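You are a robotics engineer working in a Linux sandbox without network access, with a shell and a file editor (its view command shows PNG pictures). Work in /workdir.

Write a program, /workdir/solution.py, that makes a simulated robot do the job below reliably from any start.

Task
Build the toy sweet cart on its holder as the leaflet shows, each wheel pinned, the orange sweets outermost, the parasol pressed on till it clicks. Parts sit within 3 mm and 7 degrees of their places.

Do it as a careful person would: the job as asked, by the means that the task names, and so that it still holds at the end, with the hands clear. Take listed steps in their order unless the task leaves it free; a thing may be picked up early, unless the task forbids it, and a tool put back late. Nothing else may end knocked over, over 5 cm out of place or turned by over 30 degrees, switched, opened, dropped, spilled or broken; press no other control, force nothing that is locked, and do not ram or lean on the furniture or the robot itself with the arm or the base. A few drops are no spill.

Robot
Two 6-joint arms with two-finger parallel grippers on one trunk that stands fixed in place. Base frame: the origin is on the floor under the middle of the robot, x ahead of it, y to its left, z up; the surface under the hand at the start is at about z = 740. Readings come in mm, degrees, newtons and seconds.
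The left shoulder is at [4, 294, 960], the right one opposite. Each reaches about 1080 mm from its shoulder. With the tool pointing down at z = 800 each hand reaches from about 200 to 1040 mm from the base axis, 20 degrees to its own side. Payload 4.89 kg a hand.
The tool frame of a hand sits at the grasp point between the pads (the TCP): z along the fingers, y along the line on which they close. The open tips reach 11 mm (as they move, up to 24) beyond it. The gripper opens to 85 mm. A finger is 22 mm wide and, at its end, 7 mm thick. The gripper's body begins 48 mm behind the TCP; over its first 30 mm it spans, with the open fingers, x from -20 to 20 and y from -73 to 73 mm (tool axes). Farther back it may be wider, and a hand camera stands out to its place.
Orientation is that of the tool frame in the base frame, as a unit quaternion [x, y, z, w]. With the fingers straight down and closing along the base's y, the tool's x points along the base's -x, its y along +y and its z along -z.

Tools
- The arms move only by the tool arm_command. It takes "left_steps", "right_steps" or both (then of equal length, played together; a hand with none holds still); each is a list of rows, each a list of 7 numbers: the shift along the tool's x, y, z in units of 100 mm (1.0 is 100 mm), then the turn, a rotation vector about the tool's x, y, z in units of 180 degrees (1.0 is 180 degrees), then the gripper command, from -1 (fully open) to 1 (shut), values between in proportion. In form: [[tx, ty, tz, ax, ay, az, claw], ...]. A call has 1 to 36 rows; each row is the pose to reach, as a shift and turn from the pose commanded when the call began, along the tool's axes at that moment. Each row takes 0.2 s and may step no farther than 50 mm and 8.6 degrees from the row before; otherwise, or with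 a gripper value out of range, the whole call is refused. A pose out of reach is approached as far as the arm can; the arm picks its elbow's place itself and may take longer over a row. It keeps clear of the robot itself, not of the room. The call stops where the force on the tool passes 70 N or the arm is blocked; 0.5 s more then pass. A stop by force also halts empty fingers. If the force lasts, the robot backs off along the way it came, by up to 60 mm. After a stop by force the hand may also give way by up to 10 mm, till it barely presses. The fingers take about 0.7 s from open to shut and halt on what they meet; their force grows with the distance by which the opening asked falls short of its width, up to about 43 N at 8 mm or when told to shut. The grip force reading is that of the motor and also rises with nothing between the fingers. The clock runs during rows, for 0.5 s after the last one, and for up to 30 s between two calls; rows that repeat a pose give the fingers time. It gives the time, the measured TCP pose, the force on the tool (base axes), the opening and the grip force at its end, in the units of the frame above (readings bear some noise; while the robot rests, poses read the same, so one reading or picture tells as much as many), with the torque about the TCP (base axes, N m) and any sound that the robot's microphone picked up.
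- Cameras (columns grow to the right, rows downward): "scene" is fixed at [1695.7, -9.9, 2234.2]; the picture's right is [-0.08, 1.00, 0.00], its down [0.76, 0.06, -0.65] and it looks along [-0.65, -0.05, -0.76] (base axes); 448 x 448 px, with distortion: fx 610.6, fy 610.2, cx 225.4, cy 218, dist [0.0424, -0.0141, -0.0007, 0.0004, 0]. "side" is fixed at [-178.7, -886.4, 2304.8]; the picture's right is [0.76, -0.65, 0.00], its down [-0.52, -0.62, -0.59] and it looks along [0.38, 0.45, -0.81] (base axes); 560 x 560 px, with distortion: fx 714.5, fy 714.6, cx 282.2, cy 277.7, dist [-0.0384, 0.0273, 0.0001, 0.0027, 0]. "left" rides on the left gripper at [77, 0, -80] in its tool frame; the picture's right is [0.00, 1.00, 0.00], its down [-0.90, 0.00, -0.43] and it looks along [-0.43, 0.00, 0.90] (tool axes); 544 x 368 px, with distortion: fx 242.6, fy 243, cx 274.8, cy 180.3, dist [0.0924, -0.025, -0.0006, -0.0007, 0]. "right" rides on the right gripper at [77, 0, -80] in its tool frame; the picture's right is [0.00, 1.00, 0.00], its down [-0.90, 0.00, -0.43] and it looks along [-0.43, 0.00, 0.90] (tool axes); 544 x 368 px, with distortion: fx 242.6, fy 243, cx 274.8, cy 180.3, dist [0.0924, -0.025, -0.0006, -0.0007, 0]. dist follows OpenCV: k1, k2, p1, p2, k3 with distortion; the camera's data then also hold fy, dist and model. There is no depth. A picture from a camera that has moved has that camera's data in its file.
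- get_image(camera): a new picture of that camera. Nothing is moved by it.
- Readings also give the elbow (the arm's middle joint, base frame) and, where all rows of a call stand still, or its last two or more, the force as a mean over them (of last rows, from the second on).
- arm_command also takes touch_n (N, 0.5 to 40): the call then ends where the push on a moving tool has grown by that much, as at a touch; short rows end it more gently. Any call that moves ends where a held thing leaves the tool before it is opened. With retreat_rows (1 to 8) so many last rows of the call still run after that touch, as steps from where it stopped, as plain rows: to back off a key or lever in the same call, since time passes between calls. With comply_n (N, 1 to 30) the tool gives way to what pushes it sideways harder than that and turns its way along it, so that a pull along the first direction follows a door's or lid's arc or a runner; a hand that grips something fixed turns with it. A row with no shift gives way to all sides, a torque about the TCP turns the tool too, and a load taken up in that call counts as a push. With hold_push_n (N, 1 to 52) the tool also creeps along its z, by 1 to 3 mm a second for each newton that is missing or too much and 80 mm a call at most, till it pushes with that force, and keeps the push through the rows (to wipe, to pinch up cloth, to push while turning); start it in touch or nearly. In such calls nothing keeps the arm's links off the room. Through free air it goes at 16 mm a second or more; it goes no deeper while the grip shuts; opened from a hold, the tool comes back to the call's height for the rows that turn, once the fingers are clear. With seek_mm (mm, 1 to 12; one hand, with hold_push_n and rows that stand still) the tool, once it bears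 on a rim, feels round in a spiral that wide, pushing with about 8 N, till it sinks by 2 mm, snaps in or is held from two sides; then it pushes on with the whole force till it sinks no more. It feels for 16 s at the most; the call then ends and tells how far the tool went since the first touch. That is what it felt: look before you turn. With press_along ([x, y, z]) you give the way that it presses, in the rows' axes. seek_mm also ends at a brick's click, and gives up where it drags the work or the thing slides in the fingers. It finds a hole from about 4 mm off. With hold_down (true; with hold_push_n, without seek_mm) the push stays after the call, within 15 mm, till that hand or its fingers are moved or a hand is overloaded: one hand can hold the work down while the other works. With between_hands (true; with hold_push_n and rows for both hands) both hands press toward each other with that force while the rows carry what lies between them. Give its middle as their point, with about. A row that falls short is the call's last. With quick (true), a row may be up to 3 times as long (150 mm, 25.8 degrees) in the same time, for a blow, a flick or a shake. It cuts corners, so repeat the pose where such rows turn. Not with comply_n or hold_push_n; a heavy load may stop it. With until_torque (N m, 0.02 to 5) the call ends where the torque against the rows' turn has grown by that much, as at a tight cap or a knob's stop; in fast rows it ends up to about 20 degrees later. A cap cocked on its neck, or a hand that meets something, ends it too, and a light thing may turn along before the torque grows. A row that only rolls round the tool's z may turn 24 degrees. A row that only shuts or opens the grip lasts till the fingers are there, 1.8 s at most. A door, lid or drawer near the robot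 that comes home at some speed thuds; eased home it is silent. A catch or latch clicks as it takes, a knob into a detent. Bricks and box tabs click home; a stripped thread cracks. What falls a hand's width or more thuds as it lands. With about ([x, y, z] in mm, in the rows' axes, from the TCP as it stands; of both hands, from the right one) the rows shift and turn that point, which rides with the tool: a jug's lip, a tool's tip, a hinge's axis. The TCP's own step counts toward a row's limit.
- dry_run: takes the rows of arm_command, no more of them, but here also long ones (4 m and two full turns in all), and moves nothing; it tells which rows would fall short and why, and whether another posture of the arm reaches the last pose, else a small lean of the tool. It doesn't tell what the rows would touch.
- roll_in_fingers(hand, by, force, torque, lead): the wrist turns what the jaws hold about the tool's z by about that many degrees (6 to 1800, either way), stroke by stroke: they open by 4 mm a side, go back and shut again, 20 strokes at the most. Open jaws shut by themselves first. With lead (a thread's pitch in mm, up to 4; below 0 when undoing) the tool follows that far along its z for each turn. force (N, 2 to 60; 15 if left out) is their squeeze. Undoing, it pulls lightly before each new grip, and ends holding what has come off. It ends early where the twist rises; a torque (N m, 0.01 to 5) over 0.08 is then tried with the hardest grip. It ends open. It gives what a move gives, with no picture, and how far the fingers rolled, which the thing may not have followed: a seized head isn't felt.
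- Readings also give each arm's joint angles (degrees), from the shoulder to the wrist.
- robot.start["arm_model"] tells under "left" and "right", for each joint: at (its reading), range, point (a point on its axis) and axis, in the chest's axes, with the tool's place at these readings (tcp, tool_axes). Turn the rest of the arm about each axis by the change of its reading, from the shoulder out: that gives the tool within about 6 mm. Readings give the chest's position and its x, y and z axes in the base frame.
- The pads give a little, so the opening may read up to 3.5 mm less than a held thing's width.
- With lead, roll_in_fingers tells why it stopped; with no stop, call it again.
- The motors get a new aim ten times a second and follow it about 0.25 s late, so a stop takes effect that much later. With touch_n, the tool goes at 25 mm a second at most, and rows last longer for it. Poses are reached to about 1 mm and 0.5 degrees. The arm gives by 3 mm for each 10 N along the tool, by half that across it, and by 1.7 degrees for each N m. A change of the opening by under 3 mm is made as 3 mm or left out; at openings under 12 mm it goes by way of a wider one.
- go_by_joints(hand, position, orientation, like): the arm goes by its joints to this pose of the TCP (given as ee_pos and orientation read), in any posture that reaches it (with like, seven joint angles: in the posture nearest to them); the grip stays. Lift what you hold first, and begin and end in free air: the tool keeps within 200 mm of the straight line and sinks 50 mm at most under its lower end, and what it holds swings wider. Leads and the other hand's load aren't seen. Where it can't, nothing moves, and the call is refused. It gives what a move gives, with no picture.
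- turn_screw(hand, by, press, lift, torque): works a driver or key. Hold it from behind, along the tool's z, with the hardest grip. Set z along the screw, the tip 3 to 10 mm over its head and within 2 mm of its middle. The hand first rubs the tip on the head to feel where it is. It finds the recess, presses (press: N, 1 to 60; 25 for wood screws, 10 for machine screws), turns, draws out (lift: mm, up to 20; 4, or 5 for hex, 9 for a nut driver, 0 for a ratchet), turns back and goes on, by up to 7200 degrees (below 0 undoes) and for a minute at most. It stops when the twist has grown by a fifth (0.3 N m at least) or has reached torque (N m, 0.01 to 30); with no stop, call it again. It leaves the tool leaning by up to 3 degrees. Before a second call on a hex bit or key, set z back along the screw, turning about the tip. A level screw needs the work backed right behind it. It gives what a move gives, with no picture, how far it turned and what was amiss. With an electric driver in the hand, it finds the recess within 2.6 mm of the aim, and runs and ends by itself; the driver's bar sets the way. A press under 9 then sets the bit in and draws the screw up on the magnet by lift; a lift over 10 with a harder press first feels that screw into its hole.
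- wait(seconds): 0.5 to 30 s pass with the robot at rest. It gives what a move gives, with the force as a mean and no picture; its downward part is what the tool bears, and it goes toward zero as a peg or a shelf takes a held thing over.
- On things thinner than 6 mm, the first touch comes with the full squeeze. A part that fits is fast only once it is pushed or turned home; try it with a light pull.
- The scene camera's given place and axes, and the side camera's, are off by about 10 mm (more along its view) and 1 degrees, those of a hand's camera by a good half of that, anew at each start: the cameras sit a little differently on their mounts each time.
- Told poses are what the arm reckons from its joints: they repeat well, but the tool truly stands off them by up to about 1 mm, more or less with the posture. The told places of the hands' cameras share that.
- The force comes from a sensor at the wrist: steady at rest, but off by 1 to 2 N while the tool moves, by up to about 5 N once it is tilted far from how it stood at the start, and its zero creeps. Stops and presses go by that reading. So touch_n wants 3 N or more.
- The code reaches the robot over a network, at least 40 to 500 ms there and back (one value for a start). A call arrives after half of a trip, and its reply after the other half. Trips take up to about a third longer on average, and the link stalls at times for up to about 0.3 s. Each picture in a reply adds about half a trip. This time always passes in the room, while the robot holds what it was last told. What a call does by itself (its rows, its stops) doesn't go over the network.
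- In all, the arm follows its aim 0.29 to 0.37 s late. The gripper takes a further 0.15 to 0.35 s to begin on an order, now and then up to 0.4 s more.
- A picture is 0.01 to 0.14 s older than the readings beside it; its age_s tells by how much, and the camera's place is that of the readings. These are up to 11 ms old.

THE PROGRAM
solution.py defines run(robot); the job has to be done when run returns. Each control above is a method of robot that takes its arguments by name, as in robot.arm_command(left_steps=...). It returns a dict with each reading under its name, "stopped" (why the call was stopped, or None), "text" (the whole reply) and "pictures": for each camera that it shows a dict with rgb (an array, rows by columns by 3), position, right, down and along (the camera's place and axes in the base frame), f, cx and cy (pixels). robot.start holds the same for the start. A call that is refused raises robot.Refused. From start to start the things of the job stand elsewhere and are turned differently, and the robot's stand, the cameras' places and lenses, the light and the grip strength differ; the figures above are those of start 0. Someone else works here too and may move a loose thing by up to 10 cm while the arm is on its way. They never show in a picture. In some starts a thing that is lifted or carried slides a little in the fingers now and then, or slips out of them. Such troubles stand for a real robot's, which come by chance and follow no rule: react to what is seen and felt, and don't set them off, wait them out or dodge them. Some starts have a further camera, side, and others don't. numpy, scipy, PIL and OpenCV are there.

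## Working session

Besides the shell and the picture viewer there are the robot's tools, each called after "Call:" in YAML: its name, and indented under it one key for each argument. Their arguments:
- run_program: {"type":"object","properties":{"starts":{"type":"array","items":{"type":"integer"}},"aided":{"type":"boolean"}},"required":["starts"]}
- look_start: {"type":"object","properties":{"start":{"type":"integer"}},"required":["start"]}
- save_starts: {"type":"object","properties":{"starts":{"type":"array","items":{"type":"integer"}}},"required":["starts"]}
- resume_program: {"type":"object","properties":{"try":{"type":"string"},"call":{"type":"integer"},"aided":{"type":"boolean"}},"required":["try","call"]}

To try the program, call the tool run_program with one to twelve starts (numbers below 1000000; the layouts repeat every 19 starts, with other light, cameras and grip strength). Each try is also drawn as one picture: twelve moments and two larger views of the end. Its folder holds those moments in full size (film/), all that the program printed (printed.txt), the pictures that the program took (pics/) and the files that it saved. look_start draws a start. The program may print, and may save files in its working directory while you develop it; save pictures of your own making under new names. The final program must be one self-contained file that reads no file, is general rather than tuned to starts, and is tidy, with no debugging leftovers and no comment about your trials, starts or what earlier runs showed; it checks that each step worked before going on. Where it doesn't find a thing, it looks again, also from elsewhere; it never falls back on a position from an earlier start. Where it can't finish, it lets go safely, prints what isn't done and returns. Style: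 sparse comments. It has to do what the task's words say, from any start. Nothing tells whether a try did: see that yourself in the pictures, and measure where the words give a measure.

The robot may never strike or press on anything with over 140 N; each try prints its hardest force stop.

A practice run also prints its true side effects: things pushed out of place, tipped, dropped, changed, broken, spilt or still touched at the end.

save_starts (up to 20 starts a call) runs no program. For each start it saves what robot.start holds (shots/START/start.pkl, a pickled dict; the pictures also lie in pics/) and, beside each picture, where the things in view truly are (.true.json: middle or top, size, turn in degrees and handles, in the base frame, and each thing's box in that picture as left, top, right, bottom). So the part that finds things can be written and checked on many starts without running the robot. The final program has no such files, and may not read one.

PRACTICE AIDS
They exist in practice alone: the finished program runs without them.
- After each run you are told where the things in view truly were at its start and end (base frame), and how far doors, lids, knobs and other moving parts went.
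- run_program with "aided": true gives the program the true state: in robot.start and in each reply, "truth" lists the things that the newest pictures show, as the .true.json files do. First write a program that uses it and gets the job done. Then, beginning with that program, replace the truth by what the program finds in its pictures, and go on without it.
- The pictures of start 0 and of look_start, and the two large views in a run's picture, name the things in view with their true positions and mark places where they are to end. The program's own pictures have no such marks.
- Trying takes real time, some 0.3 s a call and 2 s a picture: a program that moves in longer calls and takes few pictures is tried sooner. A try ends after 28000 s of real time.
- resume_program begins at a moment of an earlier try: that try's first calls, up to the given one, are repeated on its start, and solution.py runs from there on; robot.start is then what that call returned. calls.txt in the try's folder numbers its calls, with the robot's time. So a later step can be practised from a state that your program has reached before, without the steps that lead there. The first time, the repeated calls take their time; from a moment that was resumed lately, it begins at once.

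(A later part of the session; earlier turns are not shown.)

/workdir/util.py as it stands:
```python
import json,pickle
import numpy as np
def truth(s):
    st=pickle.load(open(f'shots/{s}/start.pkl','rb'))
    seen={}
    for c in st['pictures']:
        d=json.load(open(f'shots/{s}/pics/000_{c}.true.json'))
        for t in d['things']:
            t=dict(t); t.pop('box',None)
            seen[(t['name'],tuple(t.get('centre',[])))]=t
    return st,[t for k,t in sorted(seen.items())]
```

```bash
cd /workdir; cat src/c_sight.py src/d_models.py
```

```text
# ---------------------------------------------------------------- pictures

# Hue band in degrees and saturation band.
BANDS = {
    "striped": (-62, 70, 0.3, 1.0), "red": (-10, 7, 0.45, 1.0), "orange": (9, 22, 0.68, 1.0),
    "brown": (12, 31, 0.28, 0.9), "wood": (27, 52, 0.2, 0.64), "brass": (34, 60, 0.56, 1.0),
    "green": (90, 155, 0.35, 1.0), "blue": (203, 235, 0.42, 1.0)}


def ramp(x, zero, one):
    return np.clip((x - zero) / (one - zero), 0, 1)


def likeness(hsv, paint):
    """How well colours fit a paint, 0 to 1. Brightness is in units of the table's."""
    hue, saturation, value = hsv[..., 0], hsv[..., 1], hsv[..., 2]
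    best = 0
    for name in paint.split("+"):
        if name == "white":
            like = ramp(saturation, 0.3, 0.2) * ramp(value, 1.15, 1.7)
        elif name == "plaster":
            like = ramp(saturation, 0.33, 0.23) * ramp(value, 0.5, 0.9)
        elif name == "table":
            like = ramp(saturation, 0.35, 0.25) * ramp(value, 2.0, 1.6)
        else:
            low, high, pale, full = BANDS[name]
            off = np.abs((hue - (low + high) / 2 + 180) % 360 - 180) - (high - low) / 2
            like = (ramp(off, 4, -1) * ramp(saturation, pale - 0.1, pale + 0.02)
                    * ramp(saturation, full + 0.08, full) * ramp(value, 0.15, 0.35))
        best = np.maximum(best, like)
    return best


def to_hsv(rgb):
    return cv2.cvtColor(np.ascontiguousarray(rgb, np.float32), cv2.COLOR_RGB2HSV)


class View:
    """An undistorted, colour-balanced picture of a hand's camera."""

    def __init__(self, picture, hand):
        self.hand, self.opening = hand, hand.opening
        self.f, self.centre = picture["f"], np.array([picture["cx"], picture["cy"]])
        self.size = picture["rgb"].shape[1::-1]
        self.lens = np.array([[self.f, 0, self.centre[0]], [0, self.f, self.centre[1]], [0, 0, 1]])
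        told = self.lens.copy()
        told[1, 1] = picture.get("fy", self.f)
        maps = cv2.initUndistortRectifyMap(told, np.array(picture.get("dist", [0.0] * 5)), None, self.lens,
                                           self.size, cv2.CV_32FC1)
        rgb = cv2.remap(picture["rgb"], *maps, cv2.INTER_CUBIC).astype(np.float32)
        self.frame = cv2.erode(cv2.remap(np.ones(rgb.shape[:2], np.uint8), *maps, cv2.INTER_NEAREST),
                               np.ones((7, 7)), borderValue=0)
        u, _, v = np.linalg.svd(np.c_[picture["right"], picture["down"], picture["along"]])
        self.tool = pose(picture["position"], u @ v) @ inv(MOUNT)
        self.mask_fingers()
        grey = rgb[::3, ::3][self.free[::3, ::3]]
        grey = grey[np.ptp(grey, axis=1) < 0.35 * grey.max(1)]
        grey = grey[grey[:, 1] <= 1.8 * np.percentile(grey[:, 1], 25)] if len(grey) > 100 else np.full((1, 3), 60.0)
        grey = np.maximum(np.median(grey, axis=0), 5)
        if hand.balance is None:
            hand.balance = np.array([0.97, 1, 1.03]) * grey[1] / grey
        top = rgb.max(2, keepdims=True)
        glare = 1 + 0.7 * ramp(top, 200, 255)
        rgb = (rgb * hand.balance / grey[1]).astype(np.float32)
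        top = rgb.max(2, keepdims=True)
        self.rgb = np.maximum(top - (top - rgb) * glare, 0)
        self.maps = {}

    @property
    def pose(self):
        return self.tool @ self.hand.mount

    def mask_fingers(self):
        fingers = np.zeros(self.frame.shape, np.uint8)
        for corners, mirror in itertools.product(Gripper(self.opening + 1).corners[:8], (1, -1)):
            self.paint_over(fingers, apply(inv(self.hand.mount), corners * (1, mirror, 1)))
        grown = 5 if self.hand.calibrated else 45
        self.free = self.frame > cv2.dilate(fingers, np.ones((grown, grown)))

    def paint_over(self, image, points):
        if points[:, 2].max() > 15:
            cv2.fillConvexPoly(image, cv2.convexHull(self.pixels(points).round().astype(np.int32)), 1)

    def pixels(self, points):
        return points[:, :2] / np.maximum(points[:, 2:], 5) * self.f + self.centre

    def shows(self, uv):
        ok = (uv > 0).all(1) & (uv < np.array(self.size) - 1).all(1)
        ok[ok] = self.free[uv[ok, 1].astype(int), uv[ok, 0].astype(int)]
        return ok

    def like(self, paint):
        if paint not in self.maps:
            hsv = to_hsv(cv2.GaussianBlur(self.rgb, (0, 0), 0.6))
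            like = likeness(hsv, paint)
            if paint == "plaster":
                ground = cv2.morphologyEx(cv2.blur(hsv[..., 2], (7, 7)), cv2.MORPH_OPEN, np.ones((61, 61)))
                like *= ramp(hsv[..., 2] / (ground + 0.05), 1.25, 1.7)
            self.maps[paint] = (like * 255).astype(np.uint8)
        return self.maps[paint] / np.float32(255)

    def sample(self, uv):
        uv = uv.astype(np.float32)
        return cv2.remap(self.rgb, uv[..., 0], uv[..., 1], cv2.INTER_LINEAR)

    def hiders(self, shape, place, others):
        """Those of the other things that may stand in front of this one."""
        eye = self.pose[:3, 3]
        to = apply(place, shape.middle) - eye
        found = []
        for other in others:
            past = other.centre - eye
            spread = np.arcsin(np.minimum([shape.radius / norm(to), other.shape.radius / norm(past)], 1)).sum()
            if norm(past) - other.shape.radius < norm(to) + shape.radius \
                    and angle_between(to, past) < np.degrees(spread):
                found.append(other)
        return found

    def share_seen(self, shape, place, others):
        points = apply(place, shape.core[:24])
        q = apply(inv(self.pose), points)
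        ok = (q[:, 2] > 30) & self.shows(self.pixels(q))
        for other in self.hiders(shape, place, others) if ok.any() else ():
            back = inv(other.place)
            ok &= ~(other.shape.entry(apply(back, self.pose[:3, 3]), apply(back, points)) < 1).any(1)
        return ok.mean()

    def edges(self, shape, place, reach, hiders=(), spacing=None):
        """Looks across the shape's outline for its edges.

        Returns points, their gradients (pixels per mm), the edges' offsets and their strengths.
        """
        camera = self.pose
        to_camera = inv(camera) @ place
        size = shape.radius / max(norm(apply(to_camera, shape.middle)), 30) * self.f
        outline = shape.outline(to_camera, self, spacing or float(np.clip(size / 14, 1.5, 4)))
        if outline is None:
            return None
        i, j, t, normal, paint, solid = outline
        points = shape.points[i] + (shape.points[j] - shape.points[i]) * t[:, None]
        q = apply(to_camera, points)
        uv = self.pixels(q)
        ok = self.shows(uv + 2 * normal) & self.shows(uv - 2 * normal)
        points, q, uv, normal, paint, solid = (a[ok] for a in (points, q, uv, normal, paint, solid))
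        if len(q) < 4:
            return None
        beside = q + np.c_[normal, np.zeros(len(q))] * q[:, 2:] / self.f * (solid >= 0)[:, None]
        before = 1 - 1.2 / norm(q, axis=1)[:, None]
        back = inv(to_camera)
        entry = shape.entry(back[:3, 3], apply(back, beside))
        hidden = (entry < before) | (np.isfinite(entry) & (shape.paints == paint[:, None]) & (solid >= 0)[:, None])
        ok = ~(hidden & (np.arange(entry.shape[1]) != solid[:, None])).any(1)
        for other in hiders:
            back = inv(other.place) @ camera
            if ok.any():
                ok[ok] = ~(other.shape.entry(back[:3, 3], apply(back, beside[ok])) < before[ok]).any(1)
        points, q, uv, normal, paint, solid = (a[ok] for a in (points, q, uv, normal, paint, solid))
        if len(q) < 4:
            return None
        steps = np.arange(-reach - 2, reach + 2.01, 0.5)
        line = uv[:, None] + steps[None, :, None] * normal[:, None]
        along = normal[:, None, ::-1] * (0.6, -0.6)
        colours = (self.sample(line + along) + self.sample(line - along)) / 2
        hsv, like = to_hsv(colours), np.zeros(colours.shape[:2])
        for name in set(paint):
            like[paint == name] = likeness(hsv[paint == name], name)
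        metal = paint == "brass"
        colours[metal] *= 3 / (norm(colours[metal], axis=2, keepdims=True) + 1)
        slope = norm(colours[:, 4:] - colours[:, :-4], axis=2)
        contrast = slope[:, 1:-1] / (norm(colours[:, 5:-1] + colours[:, 1:-5], axis=2) / 2 + 0.7)
        same = like[:, 6:] * (solid >= 0)[:, None] * np.where(
            (paint == "plaster")[:, None], 1.5 * ramp(hsv[:, 6:, 2] / (hsv[:, :-6, 2] + 0.01), 0.75, 1), 1)
        strength = (np.minimum(contrast / 0.22, 1) * np.maximum(like[:, :-6], like[:, 1:-5]) * (1 - 0.6 * same)
                    * (slope[:, 1:-1] >= slope[:, :-2]) * (slope[:, 1:-1] > slope[:, 2:]))
        steps = steps[3:-3]
        k = (strength * (1 + contrast) * np.exp(-0.7 * (steps / reach) ** 2)).argmax(1)
        n = np.arange(len(k))
        a, b, c = slope[n, k], slope[n, k + 1], slope[n, k + 2]
        offset = steps[k] + np.clip(0.25 * (a - c) / np.minimum(a - 2 * b + c, -1e-6), -0.25, 0.25)
        gradient = np.c_[normal, -(normal * q[:, :2]).sum(1) / q[:, 2]] * self.f / q[:, 2:]
        return apply(place, points), gradient @ camera[:3, :3].T, offset, strength[n, k]


class Fit:
    """The place of a shape that agrees best with some views.

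    The shape may shift and turn about the axes of the frame by about the given spreads (mm, degrees).
    """

    def __init__(self, shape, place, views, spreads, reaches=(5, 3, 2, 1.5), frame=None, others=()):
        self.shape, self.start, self.place = shape, place, place
        self.frame = pose(apply(place, shape.middle)) if frame is None else frame
        self.prior = np.diag(1 / np.square(np.array(spreads, float)))
        self.change = np.zeros(6)
        self.views = [(v, v.hiders(shape, place, others)) for v in views]
        self.refine(reaches)

    def refine(self, reaches):
        for reach in reaches:
            rows, offsets, weights, good, seen = [np.zeros((0, 6))], [[]], [[]], [], []
            for view, hiders in self.views:
                found = view.edges(self.shape, self.place, reach, hiders)
                if found is None:
                    continue
                points, gradient, offset, strength = found
                points, gradient = apply(inv(self.frame), points) - self.change[:3], gradient @ self.frame[:3, :3]
                rows.append(np.c_[gradient, np.radians(np.cross(points, gradient))])
                offsets.append(offset)
                weights.append(strength * min(1, 60 / len(offset)))
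                good.append((np.minimum(strength * 1.5, 1) * ramp(np.abs(offset), 1.8, 0.9)).sum())
                seen.append(len(offset))
            rows, offsets, weights = np.vstack(rows), np.concatenate(offsets), np.concatenate(weights)
            step, scale = np.zeros(6), max(reach / 3, 0.5)
            for widen in (3, 1.5, 1, 1):
                w = weights / (1 + ((offsets - rows @ step) / (scale * widen)) ** 2) / scale ** 2
                self.information = (rows.T * w) @ rows
                step = np.linalg.solve(self.information + self.prior, rows.T @ (w * offsets) - self.prior @ self.change)
            self.change += step
            self.place = self.frame @ twist(self.change) @ inv(self.frame) @ self.start
            self.seen = sum(seen)
            self.score = sum(good) / (self.seen + 5)
        return self


def view_pose(target, distance, azimuth, elevation):
    """A tool pose from which the camera sees the target ahead, clear of the fingers."""
    tool = turn(Z, azimuth) @ turn(Y, elevation - 76) @ DOWNWARD
    ray = turn(Z, azimuth)[:3, :3] @ (np.cos(np.radians(elevation)), 0, -np.sin(np.radians(elevation)))
    return moved(tool, target - distance * ray - (tool @ MOUNT)[:3, 3])


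# ---------------------------------------------------------------- the things

CELL = 2.0
DECK = 78.9
AXLE = (58.0, 55.0)
PIN_HOLE = 85.5


def hole(radius, x, y, z, n=24):
    return ring(radius, z, n)[::-1] + (x, y, 0)


def slot(x, y, half_x, half_y, z):
    return rectangle(x - half_x, x + half_x, y - half_y, y + half_y, z)[::-1]


def chassis_shape():
    solids = [(box(-102, 102, -46, 46, 66, DECK), "brown"), (lathe((11.5, DECK), (11.5, 93)), "brass"),
              (box(-48, 48, -36, 36, 0, 66), "wood"), (rod((131, -32, 85), (131, 32, 85), 3), "brass"),
              (box(-8, 8, -54, 54, 0, 5), "table+white")]
    marks = [(rectangle(-102, 102, -46, 46, DECK), "brown")]
    for s in (-1, 1):
        x = s * AXLE[0]
        solids += [(box(x - 8.7, x + 8.7, -55, 55, 46, 66), "brown"),
                   (rod((102, s * 32, 72), (131, s * 32, 85), 3), "brass")]
        marks += [(slot(0, s * 37, 74.75, 5.1, DECK), "brown"), (slot(s * 92, 0, 5.1, 28.7, DECK), "brown"),
                  (hole(12.6, s * 30, 0, DECK), "brown"), (hole(12.6, s * 64, 0, DECK), "brown")]
        for side in (-1, 1):
            axle = shift(x, 0, AXLE[1]) @ turn(X, -90 * side)
            solids.append((apply(axle, lathe((6, 55), (6, 93), (4, 96), n=16)), "wood"))
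            mouth = hole(2.5, 0, 0, 0, 12)
            mouth[:, 2] = np.sqrt(36 - mouth[:, 0] ** 2)
            marks.append((mouth + (x, side * PIN_HOLE, AXLE[1]), "wood"))
    return Shape(solids, marks)


def board_shape(scallops, length, paint):
    solids, marks = [], []
    u = np.linspace(-1, 1, 7)
    half = length / scallops / 2
    profile = np.r_[np.c_[u * half, 32.2 - 3 * u ** 2], [(-half, 0), (half, 0)]]
    for x in np.arange(1 - scallops, scallops, 2) * half:
        solids.append((np.vstack([np.insert(profile + (x, 0), 1, y, axis=1) for y in (-4.5, 4.5)]), paint))
        marks += [(apply(shift(x, s * 4.5, 22) @ turn(X, -90 * s), ring(3.55, 0, 10)), "brass") for s in (-1, 1)]
    return Shape(solids, marks)


def sweet_shape(paint):
    bulb = lathe((11.6, 7), (14.35, 11), (15.1, 16), (14.4, 21), (11.35, 28), (5, 35), n=20)
    return Shape([(lathe((11.55, 0), (11.55, 7), n=20), "plaster"), (bulb, paint),
                  (lathe((5, 35), (1, 42.5), n=10), paint)])


def rack_shape(half_x, half_y, top, cuts):
    return Shape([(box(-half_x, half_x, -half_y, half_y, 0, top), "wood")],
                 [(loop, "wood") for loop in [rectangle(-half_x, half_x, -half_y, half_y, top)] + cuts])


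class Rest:
    """A way to lie on the table, with a level section by which it is looked for."""

    def __init__(self, shape, place, height, paint, period):
        self.place, self.height, self.paint, self.period = place, height, paint, period
        self.yaws = np.arange(0, period, np.clip(300 / shape.radius, 3, 20)) if period else np.zeros(1)
        rim = min(8 + shape.radius / 12, 18)
        span = np.arange(-int(shape.radius), int(shape.radius) + 1) * CELL
        xy = np.stack(np.meshgrid(span, span), -1).reshape(-1, 2)
        inside = xy[shape.distance(apply(inv(place), np.c_[xy, np.full(len(xy), height)])) < 0]
        self.middle = inside[norm(inside - inside.mean(0), axis=1).argmin()]
        self.section = inside - self.middle
        half = int((norm(self.section, axis=1).max() + rim) / CELL)
        span = np.arange(-half, half + 1) * CELL
        gap = cKDTree(self.section).query(np.stack(np.meshgrid(span, span), -1), distance_upper_bound=rim)[0]
        inside, outside = gap < 0.1, (gap > 4) & (gap < rim)
        self.template = (inside / inside.sum() - 0.7 * outside / outside.sum()).astype(np.float32)


class Kind:
    def __init__(self, name, count, shape, rests, round_=False, spacing=4):
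        self.name, self.count, self.shape, self.round = name, count, shape, round_
        self.rests = [Rest(shape, *rest) for rest in rests]
        self.turns = [turn(Z, a) for a in range(0, 360, 15 if round_ else 180)]
        self.skin = shape.skin(spacing)


class Thing:
    def __init__(self, kind, place):
        self.kind, self.shape, self.place = kind, kind.shape, place
        self.seat = None
        self.failures, self.asides = [], 0

    @property
    def centre(self):
        return apply(self.place, self.shape.middle)


def lying(height, tilt=90):
    return shift(z=height) @ turn(Y, -tilt)


def board_kind(name, scallops, length, paint):
    return Kind(name, 2, board_shape(scallops, length, paint),
                [(pose(), 26, paint, 180), (shift(z=4.5) @ turn(X, 90), 7, paint + "+brass", 360)])


def sweet_kind(name, paint):
    return Kind(name, 2, sweet_shape(paint), [(pose(), 24, paint, 0), (lying(15.1), 20, paint, 360)], True)


CHASSIS = Kind("chassis", 1, chassis_shape(), [(pose(), DECK - 1, "brown+brass", 360)])
LEAFLET = Kind("leaflet", 1, Shape([(apply(turn(Y, 28.8), box(0, 2, -210, 210, 1, 305)), "white"),
                                    (box(0, 240, -210, 210, 0, 2), "white")]), [(pose(), 1, "white", 360)], spacing=12)
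BOTTLE = Kind("bottle", 1, Shape([(lathe((36, 0), (36, 190)), "blue"), (lathe((34, 190), (34, 265)), "table")]),
              [(pose(), 30, "blue", 0)], True, 14)
PAINT_BOX = Kind("paint box", 1, Shape([(box(-67, 67, -82, 82, 0, 14), "white")]),
                 [(pose(), 10, "white+red+orange+brass+green+blue", 180)], spacing=14)
SMALL_RACK = Kind("small rack", 2, rack_shape(34, 72, 23, [slot(0, y, 23.6, 6.4, 23) for y in (-5, 48)]
                                              + [hole(2.5, x, -52, 23, 8) for x in (-19, 19)]),
                  [(pose(), 22, "wood", 360)], spacing=6)
BIG_RACK = Kind("big rack", 1, rack_shape(60, 85, 16, [slot(x, 0, 5.1, 74.75, 16) for x in (0, 45)]
                                          + [slot(-45, y, 5.1, 28.7, 16) for y in (-44, 44)]),
                [(pose(), 15, "wood+green+blue", 360)], spacing=6)
BLOCK = Kind("block", 1, rack_shape(28.2, 28.2, 28.8, []), [(pose(), 25, "wood+brass", 90)], spacing=6)
WHEEL = Kind("wheel", 4, Shape([(lathe((28, -6), (28, 6), n=36), "red"), (lathe((11, -11), (11, 11), n=16), "brass")],
                               [(ring(23, 6)[::-1], "red"), (ring(23, -6), "red")]),
             [(lying(28), 50, "red", 180), (shift(z=11), 15, "red+brass+blue", 0)], True)
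PIN = Kind("pin", 4, Shape([(lathe((5.9, 0), (5.9, 15.2), (4, 17.2), n=16), "brass"),
                            (lathe((1, -13.5), (2.2, -10), (2.2, 0), n=8), "brass")]),
           [(lying(6), 6, "brass", 360), (shift(z=17.2) @ turn(X, 180), 12, "brass", 0)], True)
SHORT = board_kind("short board", 3, 56, "blue")
LONG = board_kind("long board", 8, 148, "green")
ORANGE, WHITE = sweet_kind("orange sweet", "orange"), sweet_kind("white sweet", "plaster")
POLE_LENGTH = 112.0
POLE = Kind("pole", 1, Shape([(lathe((6, 0), (6, POLE_LENGTH), n=16), "wood+brown"),
                              (lathe((3.6, POLE_LENGTH), (3.6, POLE_LENGTH + 8), n=12), "wood+brown")]),
            [(lying(6), 6, "wood", 360)], True)
PARASOL = Kind("parasol", 1, Shape([(lathe((50, 0), (50, 2), (9, 22), n=40), "striped"),
                                    (lathe((7.8, 22), (7.8, 36.4), (1.5, 42), n=16), "brass")]),
               [(pose(), 1, "striped", 0)], True)
WHEEL.turns += [turn(X, 180) @ t for t in WHEEL.turns]
FIXTURES = (LEAFLET, BOTTLE, PAINT_BOX, BIG_RACK, SMALL_RACK, BLOCK)
PARTS = (PARASOL, POLE, WHEEL, LONG, SHORT, ORANGE, WHITE, PIN)

# Where a part may stand in a rack.
NESTS = {
    (SMALL_RACK, WHEEL): [shift(0, y, 38) @ turn(Z, 90) @ lying(0) for y in (-5, 48)],
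    (SMALL_RACK, PIN): [shift(x, -52, 23) for x in (-19, 19)],
    (BIG_RACK, LONG): [shift(x, 0, 9) @ turn(Z, 90) for x in (-45, 0, 45)],
    (BIG_RACK, SHORT): [shift(x, y, 9) @ turn(Z, 90) for x in (-45, 45) for y in (-44, 44)],
    (BLOCK, POLE): [shift(z=8)]}
```

```bash
cd /workdir; cat src/e_world.py dev/record.py dev/build.py dev/env.py
```

```text
# ---------------------------------------------------------------- finding things

CORNER = np.array([260.0, -860.0])
GRID = (500, 860)
ON_TABLE = (30, 30, 0.3, 0.2, 0.2, 30)


def plan_view(view, image, height):
    """The picture as it falls on a level plane; rows run along y."""
    cells = np.array([[CELL, 0, CORNER[0]], [0, CELL, CORNER[1]], [0, 0, TABLE + height], [0, 0, 1]])
    to_picture = view.lens @ (inv(view.pose) @ cells)[:3]
    plan = cv2.warpPerspective(image, to_picture, GRID, flags=cv2.INTER_LINEAR | cv2.WARP_INVERSE_MAP)
    depth = to_picture[2, 2] + to_picture[2, 0] * np.arange(GRID[0]) + to_picture[2, 1] * np.arange(GRID[1])[:, None]
    return plan * ((depth > 30) & (depth < 700))


def fused_plan(views, paint, height, known):
    """How much each cell of a level plane looks like the paint, and whether it was seen."""
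    total, weights = np.zeros((2, *GRID[::-1]), np.float32)
    for view in views:
        cover, to_camera = np.zeros(view.free.shape, np.uint8), inv(view.pose)
        for thing in known:
            points = apply(thing.place, thing.shape.points)
            above = points[:, 2] > TABLE + height - 3
            points[:, 2] = np.maximum(points[:, 2], TABLE + height - 3)
            points = apply(to_camera, points)
            for span in thing.shape.solids:
                if above[span].any():
                    view.paint_over(cover, points[span])
        open_ = (view.free & (cover == 0)).astype(np.float32)
        total += plan_view(view, view.like(paint) * open_, height)
        weights += plan_view(view, open_, height)
    return total / np.maximum(weights, 0.05), weights > 0.05


def on_table(chassis, xy, margin=8):
    xy = xy - chassis.place[:2, 3]
    return (np.abs(xy[..., 0] - 125) < 350 - margin) & (np.abs(xy[..., 1]) < 700 - margin)


def guesses(rest, views, known):
    """How well and where the rest's section covers its paint, the best first; either way round."""
    plan, seen = fused_plan(views, rest.paint, rest.height, known)
    for chassis in (t for t in known if t.kind is CHASSIS):
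        seen &= on_table(chassis, CORNER + np.stack(np.meshgrid(*map(np.arange, GRID)), -1) * CELL)
    x, y, width, height = cv2.boundingRect((seen & (cv2.blur(plan, (3, 3)) > 0.3)).astype(np.uint8))
    if width == 0:
        return
    half = len(rest.template) // 2
    plan = np.pad(np.where(seen, plan ** 2, np.float32(0.3)), half, constant_values=0.3)
    plan = plan[y:y + height + 2 * half, x:x + width + 2 * half]
    scores, yaws = np.zeros((height, width), np.float32), np.zeros((height, width))
    for yaw in rest.yaws:
        template = cv2.warpAffine(rest.template, cv2.getRotationMatrix2D((half, half), -yaw, 1), rest.template.shape)
        score = cv2.matchTemplate(plan, template, cv2.TM_CCORR)
        yaws[score > scores] = yaw
        scores = np.maximum(score, scores)
    while scores.max() > 0.1:
        _, cover, _, cell = cv2.minMaxLoc(scores)
        spot = turn(Z, yaws[cell[::-1]])
        cv2.fillConvexPoly(scores, cv2.convexHull(np.int32(rest.section @ spot[:2, :2].T / CELL + cell)), 0)
        cv2.circle(scores, cell, 5, 0, -1)
        spot = moved(spot, (*(CORNER + np.add(cell, (x, y)) * CELL), TABLE))
        yield [(cover, spot @ turn(Z, flip) @ shift(*-rest.middle) @ rest.place)
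               for flip in (0, 180)[:1 + (rest.period == 360)]]


def best_views(shape, place, views, others, most=6):
    middle = apply(place, shape.middle)
    worth = [v.share_seen(shape, place, others) / max(norm(v.pose[:3, 3] - middle), 150) for v in views]
    return [views[k] for k in np.argsort(worth)[::-1][:most] if worth[k] > 0.2 / 600]


def overlap(a, b):
    """The share of the smaller thing that lies within the other."""
    if norm(a.centre - b.centre) > a.shape.radius + b.shape.radius:
        return 0
    a, b = sorted((a, b), key=lambda t: t.shape.radius)
    return (b.shape.distance(apply(inv(b.place) @ a.place, a.shape.core)) < 0).mean()


def nested(holder, part):
    return (holder.kind, part.kind) in NESTS or (part.kind, holder.kind) in NESTS


def has_room(thing, others, most):
    return all(overlap(thing, other) < most for other in others if not nested(other, thing))


def search(kind, views, known, wanted, least=0.6):
    """Up to so many things of a kind that are not among the known ones."""
    places = [(0.6, t.place @ nest) for t in known for nest in NESTS.get((t.kind, kind), ())]
    for rest in kind.rests:
        free = (pair for pair in itertools.islice(guesses(rest, views, known), 25)
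                if has_room(Thing(kind, pair[0][1]), known, 0.4))
        places += sum(itertools.islice(free, 2 * wanted + 2), [])
    fits = []
    for cover, place in places:
        fit = Fit(kind.shape, place, best_views(kind.shape, place, views, known), ON_TABLE,
                  (8, 5, 3) if kind.shape.radius > 45 else (4, 3), others=known)
        if fit.score > 0.2 and fit.refine((2, 1.5)).score > 0.35 and norm(fit.change[:2]) < 25:
            fits.append((fit.score + cover / 2 - 2 / np.sqrt(fit.seen), fit))
    found = []
    for worth, fit in sorted(fits, key=lambda pair: -pair[0]):
        thing = Thing(kind, fit.place)
        thing.score = worth  #dbg
        if len(found) < wanted and worth > least and has_room(thing, known + found, 0.05):
            found.append(thing)
    return found


def find_chassis(views):
    fits = [Fit(CHASSIS.shape, place, [view], (30, 30, 8, 1, 1, 20), (9, 7, 5, 3, 2, 1.5, 1.5))
            for view in views for pair in itertools.islice(guesses(CHASSIS.rests[0], [view], []), 3) for _, place in pair]
    best = max(fits, key=lambda fit: fit.score * min(fit.seen, 200), default=None)
    return Thing(CHASSIS, best.place) if best and best.score > 0.55 and best.seen > 100 else None


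def calibrate(hand, views, chassis):
    """Finds how the camera sits on the hand from views of the chassis. True if they agree."""
    sights, x, rough = [], np.zeros(12), chassis.place
    spreads = np.array([6, 6, 10, 0.8, 0.8, 0.8, 30, 30, 0.6, 0.08, 0.08, 10])
    frame = pose(chassis.centre)
    level = shift(*rough[:2, 3], TABLE) @ turn(Z, heading(rough[:3, 0]))

    def misfit(x):
        mount, place = MOUNT @ twist(x[:6]), level @ twist(x[6:])
        return np.concatenate([x / spreads] + [weight @ untwist(inv(frame) @ view.tool @ mount @ seen @ inv(place) @ frame)
                                               for view, seen, weight in sights])

    for view in views:
        best = None
        for dx, dy in itertools.product((0, -9, 9), repeat=2):
            fit = Fit(chassis.shape, moved(chassis.place, (dx, dy, 0)), [view], (20, 20, 20, 2, 2, 3), (7, 5, 3, 2, 1.5, 1.5))
            best = fit if best is None or fit.score > best.score else best
            if best.score > 0.8:
                break
        if best.score > 0.6 and best.seen > 150:
            doubt = inv(best.information + best.prior) + np.diag(np.square([0.25] * 3 + [0.08] * 3))
            sights.append((view, inv(view.pose) @ best.place, np.linalg.cholesky(inv(doubt)).T))
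            x = least_squares(misfit, x, loss="soft_l1", f_scale=2).x
            hand.mount, chassis.place = MOUNT @ twist(x[:6]), level @ twist(x[6:])
    hand.calibrated = len(sights) >= 5 and np.abs(misfit(x)[12:]).mean() < 2
    hand.dbg = x, np.abs(misfit(x)[12:]).mean(), np.abs(misfit(x)[12:]).max(), len(sights)  #dbg
    return hand.calibrated
import pickle as _pk, traceback as _tb, time as _time
np.set_printoptions(suppress=True, precision=2, linewidth=200)
_LOG=[]; _REC=[]
def log(*a):
    _LOG.append('%d '%len(_REC)+' '.join(str(x) for x in a).replace('np.float64','').replace('array',''))
def _pack(r):
    r=dict(r)
    r['pictures']={k:dict(p,rgb=cv2.imencode('.png',p['rgb'])[1]) for k,p in r.get('pictures',{}).items()}
    return r
class _Proxy:
    def __init__(s,r): s._r=r; s.start=r.start; s.Refused=r.Refused
    def __getattr__(s,name):
        def call(**k):
            r=getattr(s._r,name)(**k); _REC.append((name,k,_pack(r))); return r
        return call
_run=run
_print=print
def print(*a):
    log('PRINT',*a); _print(len(_REC),*a)
def run(robot):
    t=_time.time()
    try: _run(_Proxy(robot))
    except Exception: print(_tb.format_exc()[-900:])
    finally:
        _pk.dump((_pack(robot.start),_REC),open('rec.pkl','wb')); open('log.txt','w').write('\n'.join(_LOG)+'\n')
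        _print('real',round(_time.time()-t))
import glob,sys,re
def source(extra=(),final=False):
    s=''.join(open(f).read() for f in sorted(glob.glob('/workdir/src/*.py')))
    if final: return ''.join(l for l in s.splitlines(True) if '#dbg' not in l)
    for e in extra: s+='\n\n'+open(e).read()
    return s
if __name__=='__main__':
    a=sys.argv[1:]
    open('/workdir/solution.py','w').write(source(final=True) if a==['final'] else source(['/workdir/dev/record.py']+a))
import glob,pickle,json,time,os,sys
os.chdir('/workdir'); sys.path.insert(0,'/workdir')
for _f in sorted(glob.glob('/workdir/src/*.py')): exec(compile(open(_f).read(),_f,'exec'),globals())
np.set_printoptions(suppress=True,precision=2,linewidth=200)
class Fake:
    def __init__(s,start): s.start=start
def start_of(n): return pickle.load(open(f'shots/{n%19}/start.pkl','rb'))
exec(open('/workdir/dev/draw.py').read())
def survey_of(n):
    d=pickle.load(open(f'data/survey{n}.pkl','rb')); r=Fake(d['start']); H={k:Hand(r,k) for k in('left','right')}
    V=[]
    for e in d['log']:
        h=H[e['hand']]; h.opening=e['opening']; v=View(e['pic'],h); v.tag=e['tag']; V.append(v)
    return H,V
def loaded(n):
    H,V=survey_of(n); c=pickle.load(open('data/cal.pkl','rb'))[n]
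    for h,m in zip(H.values(),c): h.mount=m; h.calibrated=True
    for v in V: v.mask_fingers()
    C=c[2] if c[2][0,0]>0 else c[2]@turn(Z,180)
    return H,V,Thing(CHASSIS,C)
from util import truth as _truth
TN={'cart wheel':WHEEL,'brass linchpin':PIN,'long cart board':LONG,'short cart board':SHORT,'orange plaster sweet':ORANGE,'white plaster sweet':WHITE}
def true_parts(n):
    import re
    return [(TN[t['name']],np.array(t['centre']),t['yaw']) for t in _truth(n%19)[1] if t['name'] in TN and 'centre' in t]
KINDS={k.name:k for k in (CHASSIS,)+FIXTURES+PARTS}
def world_of(s): return [Thing(KINDS[k],p) for k,p in pickle.load(open(f'data/world{s}.pkl','rb'))]
def true_place(k,cen,yaw):
    if k is PIN: return pose(cen)@turn(Z,yaw)@turn(X,90)@shift(z=-2)
    if k is WHEEL: return pose(cen)@turn(Z,yaw)@(turn(Y,-90) if cen[2]>760 else pose())
    if k in(ORANGE,WHITE): return shift(cen[0],cen[1],TABLE)
    return shift(cen[0],cen[1],cen[2]-16)@turn(Z,yaw)
exec(open('/workdir/dev/dims.py').read())
def log(*a): pass
```

View /workdir/start0/pics/000_scene.png

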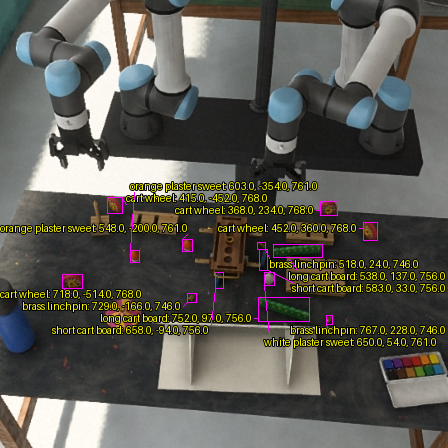

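Call:
run_program:
  starts: [2,17,12,9]

```text
start 2: the program ran to its end; ended at 822 s after 471 calls; force stops 0; side effects: board broken; picture: runs/008_start2/film.png
truly, at the start (base frame, mm): cart wheel middle [461.0, 112.0, 768.0], turned -154.0 degrees; brass linchpin middle [521.0, 104.0, 746.0], turned 2.0 degrees; cart wheel middle [436.0, 368.0, 768.0], turned -13.0 degrees; brass linchpin middle [431.0, 281.0, 746.0], turned 136.0 degrees; cart wheel middle [452.0, -34.0, 768.0], turned 52.0 degrees; brass linchpin middle [519.0, -45.0, 746.0], turned -108.0 degrees; cart wheel middle [605.0, -256.0, 768.0], turned -45.0 degrees; brass linchpin middle [789.0, -160.0, 746.0], turned 23.0 degrees; long cart board middle [719.0, 319.0, 765.0], turned -89.0 degrees; long cart board middle [513.0, 517.0, 756.0], turned 125.0 degrees; short cart board middle [836.0, 246.0, 756.0], turned 109.0 degrees; short cart board middle [823.0, 306.0, 756.0], turned 6.0 degrees; orange plaster sweet middle [812.0, -3.0, 761.0], turned -61.0 degrees; white plaster sweet middle [743.0, 132.0, 761.0], turned -118.0 degrees; white plaster sweet middle [637.0, -59.0, 761.0], turned -59.0 degrees; orange plaster sweet middle [441.0, -148.0, 761.0], turned -36.0 degrees
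truly, at the end (base frame, mm): cart wheel middle [568.0, 146.0, 794.0], turned 90.0 degrees; brass linchpin middle [678.0, 160.0, 746.0], turned -3.0 degrees; cart wheel middle [683.0, 145.0, 794.0], turned 90.0 degrees; brass linchpin middle [567.0, 166.0, 803.0], turned 10.0 degrees; cart wheel middle [567.0, 14.0, 794.0], turned -91.0 degrees; brass linchpin middle [567.0, -17.0, 746.0], turned 179.0 degrees; cart wheel middle [683.0, 13.0, 794.0], turned 89.0 degrees; brass linchpin middle [683.0, -6.0, 803.0], turned -179.0 degrees; long cart board middle [719.0, 319.0, 765.0], turned -89.0 degrees; long cart board middle [513.0, 517.0, 756.0], turned 125.0 degrees; short cart board middle [717.0, 79.0, 828.0], turned 90.0 degrees; short cart board middle [5850.0, -10250.0, -59984.0], turned 6.0 degrees; orange plaster sweet middle [812.0, -3.0, 761.0], turned -61.0 degrees; white plaster sweet middle [743.0, 132.0, 761.0], turned -118.0 degrees; white plaster sweet middle [637.0, -59.0, 761.0], turned -59.0 degrees; orange plaster sweet middle [441.0, -148.0, 761.0], turned -36.0 degrees
279 pin: the fingers stand at 0.0 mm; trying again
294 pin: the fingers stand at 0.0 mm; trying again
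371 short board: the fingers stand at 0.0 mm; trying again
470 Stopped: no way to fit a short board
real 1126

start 17: the program ran to its end; ended at 431 s after 222 calls; force stops 0; side effects: pin is still touched; picture: runs/008_start17/film.png
truly, at the start (base frame, mm): cart wheel middle [788.0, 339.0, 768.0], turned -159.0 degrees; brass linchpin middle [502.0, -41.0, 746.0], turned -95.0 degrees; cart wheel middle [757.0, 158.0, 768.0], turned -135.0 degrees; brass linchpin middle [504.0, 124.0, 746.0], turned 45.0 degrees; cart wheel middle [426.0, -72.0, 768.0], turned -114.0 degrees; brass linchpin middle [566.0, -121.0, 746.0], turned 109.0 degrees; cart wheel middle [694.0, -181.0, 768.0], turned 110.0 degrees; brass linchpin middle [452.0, 106.0, 746.0], turned 147.0 degrees; long cart board middle [598.0, 180.0, 756.0], turned 9.0 degrees; long cart board middle [615.0, 302.0, 765.0], turned -84.0 degrees; short cart board middle [385.0, 88.0, 756.0], turned 49.0 degrees; short cart board middle [502.0, 429.0, 756.0], turned 116.0 degrees; orange plaster sweet middle [396.0, -140.0, 761.0], turned -135.0 degrees; white plaster sweet middle [602.0, -170.0, 761.0], turned -150.0 degrees; white plaster sweet middle [761.0, 5.0, 761.0], turned 100.0 degrees; orange plaster sweet middle [397.0, -239.0, 761.0], turned -172.0 degrees
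truly, at the end (base frame, mm): cart wheel middle [516.0, 96.0, 794.0], turned -89.0 degrees; brass linchpin middle [502.0, -41.0, 746.0], turned -95.0 degrees; cart wheel middle [631.0, 97.0, 794.0], turned -89.0 degrees; brass linchpin middle [395.0, -32.0, 925.0], turned 12.0 degrees; cart wheel middle [517.0, -37.0, 794.0], turned -89.0 degrees; brass linchpin middle [566.0, -121.0, 746.0], turned 109.0 degrees; cart wheel middle [633.0, -36.0, 794.0], turned 91.0 degrees; brass linchpin middle [452.0, 106.0, 746.0], turned 147.0 degrees; long cart board middle [598.0, 180.0, 756.0], turned 9.0 degrees; long cart board middle [615.0, 302.0, 765.0], turned -84.0 degrees; short cart board middle [385.0, 88.0, 756.0], turned 49.0 degrees; short cart board middle [502.0, 429.0, 756.0], turned 116.0 degrees; orange plaster sweet middle [396.0, -140.0, 761.0], turned -135.0 degrees; white plaster sweet middle [602.0, -170.0, 761.0], turned -150.0 degrees; white plaster sweet middle [761.0, 5.0, 761.0], turned 100.0 degrees; orange plaster sweet middle [397.0, -239.0, 761.0], turned -172.0 degrees
219 pin: it doesn't go in; trying again
221 :3, :3].T @ offset), **options)
           ~~~~~~~~~~^^^^^^^^^^^^^^^^^^^^^^^^^^^^^^^^^^^^^^^^^^^^^^^
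  File "solution.py", line 346, in nudge
    return self.command([twist(d * k / count) for k in (*range(1, count + 1), count)], **options)
           ~~~~~~~~~~~~^^^^^^^^^^^^^^^^^^^^^^^^^^^^^^^^^^^^^^^^^^^^^^^^^^^^^^^^^^^^^^^^^^^^^^^^^^
  File "solution.py", line 327, in command
    self.read(self.robot.arm_command(**{self.name + "_steps": rows}, **options))
              ~~~~~~~~~~~~~~~~~~~~~~^^^^^^^^^^^^^^^^^^^^^^^^^^^^^^^^^^^^^^^^^^^
  File "solution.py", line 1774, in call
    r=getattr(s._r,name)(**k); _REC.append((name,k,_pack(r))); return r
           ~~~~~~~~~~~~^^
Refused: the rows must be a list of 1 to 36 entries

real 617

start 12: the program ran to its end; ended at 961 s after 576 calls; force stops 0; side effects: cart parasol is still touched; picture: runs/008_start12/film.png
truly, at the start (base frame, mm): cart wheel middle [533.0, -74.0, 768.0], turned -41.0 degrees; brass linchpin middle [863.0, 62.0, 746.0], turned -146.0 degrees; cart wheel middle [569.0, 105.0, 768.0], turned -169.0 degrees; brass linchpin middle [887.0, 125.0, 746.0], turned 170.0 degrees; cart wheel middle [865.0, -171.0, 768.0], turned 166.0 degrees; brass linchpin middle [601.0, -116.0, 746.0], turned 122.0 degrees; cart wheel middle [580.0, -403.0, 768.0], turned 115.0 degrees; brass linchpin middle [812.0, -208.0, 746.0], turned -56.0 degrees; long cart board middle [837.0, 272.0, 765.0], turned -94.0 degrees; long cart board middle [792.0, 275.0, 765.0], turned -94.0 degrees; short cart board middle [903.0, 310.0, 756.0], turned -104.0 degrees; short cart board middle [546.0, 181.0, 756.0], turned 96.0 degrees; orange plaster sweet middle [794.0, 152.0, 761.0], turned 0.0 degrees; white plaster sweet middle [584.0, 43.0, 761.0], turned 176.0 degrees; white plaster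 sweet middle [771.0, -156.0, 761.0], turned -139.0 degrees; orange plaster sweet middle [771.0, 77.0, 761.0], turned -59.0 degrees
truly, at the end (base frame, mm): cart wheel middle [668.0, -87.0, 794.0], turned 91.0 degrees; brass linchpin middle [665.0, 52.0, 746.0], turned 2.0 degrees; cart wheel middle [784.0, 46.0, 794.0], turned -90.0 degrees; brass linchpin middle [784.0, 64.0, 803.0], turned 9.0 degrees; cart wheel middle [784.0, -87.0, 794.0], turned -90.0 degrees; brass linchpin middle [669.0, -106.0, 803.0], turned 171.0 degrees; cart wheel middle [668.0, 46.0, 794.0], turned -90.0 degrees; brass linchpin middle [784.0, -106.0, 803.0], turned 171.0 degrees; long cart board middle [726.0, -58.0, 828.0], turned 0.0 degrees; long cart board middle [726.0, 17.0, 828.0], turned 0.0 degrees; short cart board middle [818.0, -20.0, 828.0], turned -90.0 degrees; short cart board middle [634.0, -21.0, 828.0], turned -90.0 degrees; orange plaster sweet middle [789.0, -21.0, 833.0], turned -60.0 degrees; white plaster sweet middle [696.0, -21.0, 833.0], turned -29.0 degrees; white plaster sweet middle [756.0, -20.0, 833.0], turned -82.0 degrees; orange plaster sweet middle [662.0, -20.0, 833.0], turned -132.0 degrees
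575 elf.tool[:3, :3].T @ offset), **options)
           ~~~~~~~~~~^^^^^^^^^^^^^^^^^^^^^^^^^^^^^^^^^^^^^^^^^^^^^^^
  File "solution.py", line 346, in nudge
    return self.command([twist(d * k / count) for k in (*range(1, count + 1), count)], **options)
           ~~~~~~~~~~~~^^^^^^^^^^^^^^^^^^^^^^^^^^^^^^^^^^^^^^^^^^^^^^^^^^^^^^^^^^^^^^^^^^^^^^^^^^
  File "solution.py", line 327, in command
    self.read(self.robot.arm_command(**{self.name + "_steps": rows}, **options))
              ~~~~~~~~~~~~~~~~~~~~~~^^^^^^^^^^^^^^^^^^^^^^^^^^^^^^^^^^^^^^^^^^^
  File "solution.py", line 1774, in call
    r=getattr(s._r,name)(**k); _REC.append((name,k,_pack(r))); return r
           ~~~~~~~~~~~~^^
Refused: 45 is not a number from 0.5 to 40

real 1370

start 9: the program ran to its end; ended at 925 s after 565 calls; force stops 0; side effects: cart parasol is still touched; picture: runs/008_start9/film.png
truly, at the start (base frame, mm): cart wheel middle [646.0, 529.0, 768.0], turned 151.0 degrees; brass linchpin middle [643.0, 121.0, 746.0], turned 79.0 degrees; cart wheel middle [591.0, 479.0, 768.0], turned 172.0 degrees; brass linchpin middle [865.0, 223.0, 746.0], turned -123.0 degrees; cart wheel middle [517.0, 133.0, 768.0], turned -10.0 degrees; brass linchpin middle [804.0, -243.0, 746.0], turned 54.0 degrees; cart wheel middle [942.0, -188.0, 768.0], turned -142.0 degrees; brass linchpin middle [533.0, -170.0, 746.0], turned 117.0 degrees; long cart board middle [777.0, 490.0, 756.0], turned -1.0 degrees; long cart board middle [897.0, 344.0, 756.0], turned -81.0 degrees; short cart board middle [572.0, 139.0, 756.0], turned 44.0 degrees; short cart board middle [847.0, -67.0, 756.0], turned 16.0 degrees; orange plaster sweet middle [842.0, -117.0, 761.0], turned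 101.0 degrees; white plaster sweet middle [558.0, -3.0, 761.0], turned 177.0 degrees; white plaster sweet middle [693.0, -124.0, 761.0], turned -164.0 degrees; orange plaster sweet middle [723.0, -239.0, 761.0], turned -107.0 degrees
truly, at the end (base frame, mm): cart wheel middle [667.0, 13.0, 794.0], turned 90.0 degrees; brass linchpin middle [783.0, 164.0, 803.0], turned -13.0 degrees; cart wheel middle [783.0, 146.0, 794.0], turned 90.0 degrees; brass linchpin middle [668.0, 165.0, 803.0], turned -9.0 degrees; cart wheel middle [667.0, 146.0, 794.0], turned 90.0 degrees; brass linchpin middle [767.0, -32.0, 746.0], turned -162.0 degrees; cart wheel middle [783.0, 12.0, 794.0], turned -91.0 degrees; brass linchpin middle [655.0, -19.0, 746.0], turned 65.0 degrees; long cart board middle [725.0, 42.0, 828.0], turned 0.0 degrees; long cart board middle [726.0, 117.0, 828.0], turned 0.0 degrees; short cart board middle [817.0, 79.0, 828.0], turned -90.0 degrees; short cart board middle [633.0, 79.0, 828.0], turned -90.0 degrees; orange plaster sweet middle [788.0, 79.0, 833.0], turned 54.0 degrees; white plaster sweet middle [695.0, 80.0, 833.0], turned -84.0 degrees; white plaster sweet middle [756.0, 79.0, 833.0], turned -58.0 degrees; orange plaster sweet middle [662.0, 80.0, 833.0], turned -140.0 degrees
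564 elf.tool[:3, :3].T @ offset), **options)
           ~~~~~~~~~~^^^^^^^^^^^^^^^^^^^^^^^^^^^^^^^^^^^^^^^^^^^^^^^
  File "solution.py", line 346, in nudge
    return self.command([twist(d * k / count) for k in (*range(1, count + 1), count)], **options)
           ~~~~~~~~~~~~^^^^^^^^^^^^^^^^^^^^^^^^^^^^^^^^^^^^^^^^^^^^^^^^^^^^^^^^^^^^^^^^^^^^^^^^^^
  File "solution.py", line 327, in command
    self.read(self.robot.arm_command(**{self.name + "_steps": rows}, **options))
              ~~~~~~~~~~~~~~~~~~~~~~^^^^^^^^^^^^^^^^^^^^^^^^^^^^^^^^^^^^^^^^^^^
  File "solution.py", line 1774, in call
    r=getattr(s._r,name)(**k); _REC.append((name,k,_pack(r))); return r
           ~~~~~~~~~~~~^^
Refused: 45 is not a number from 0.5 to 40

real 1326
```

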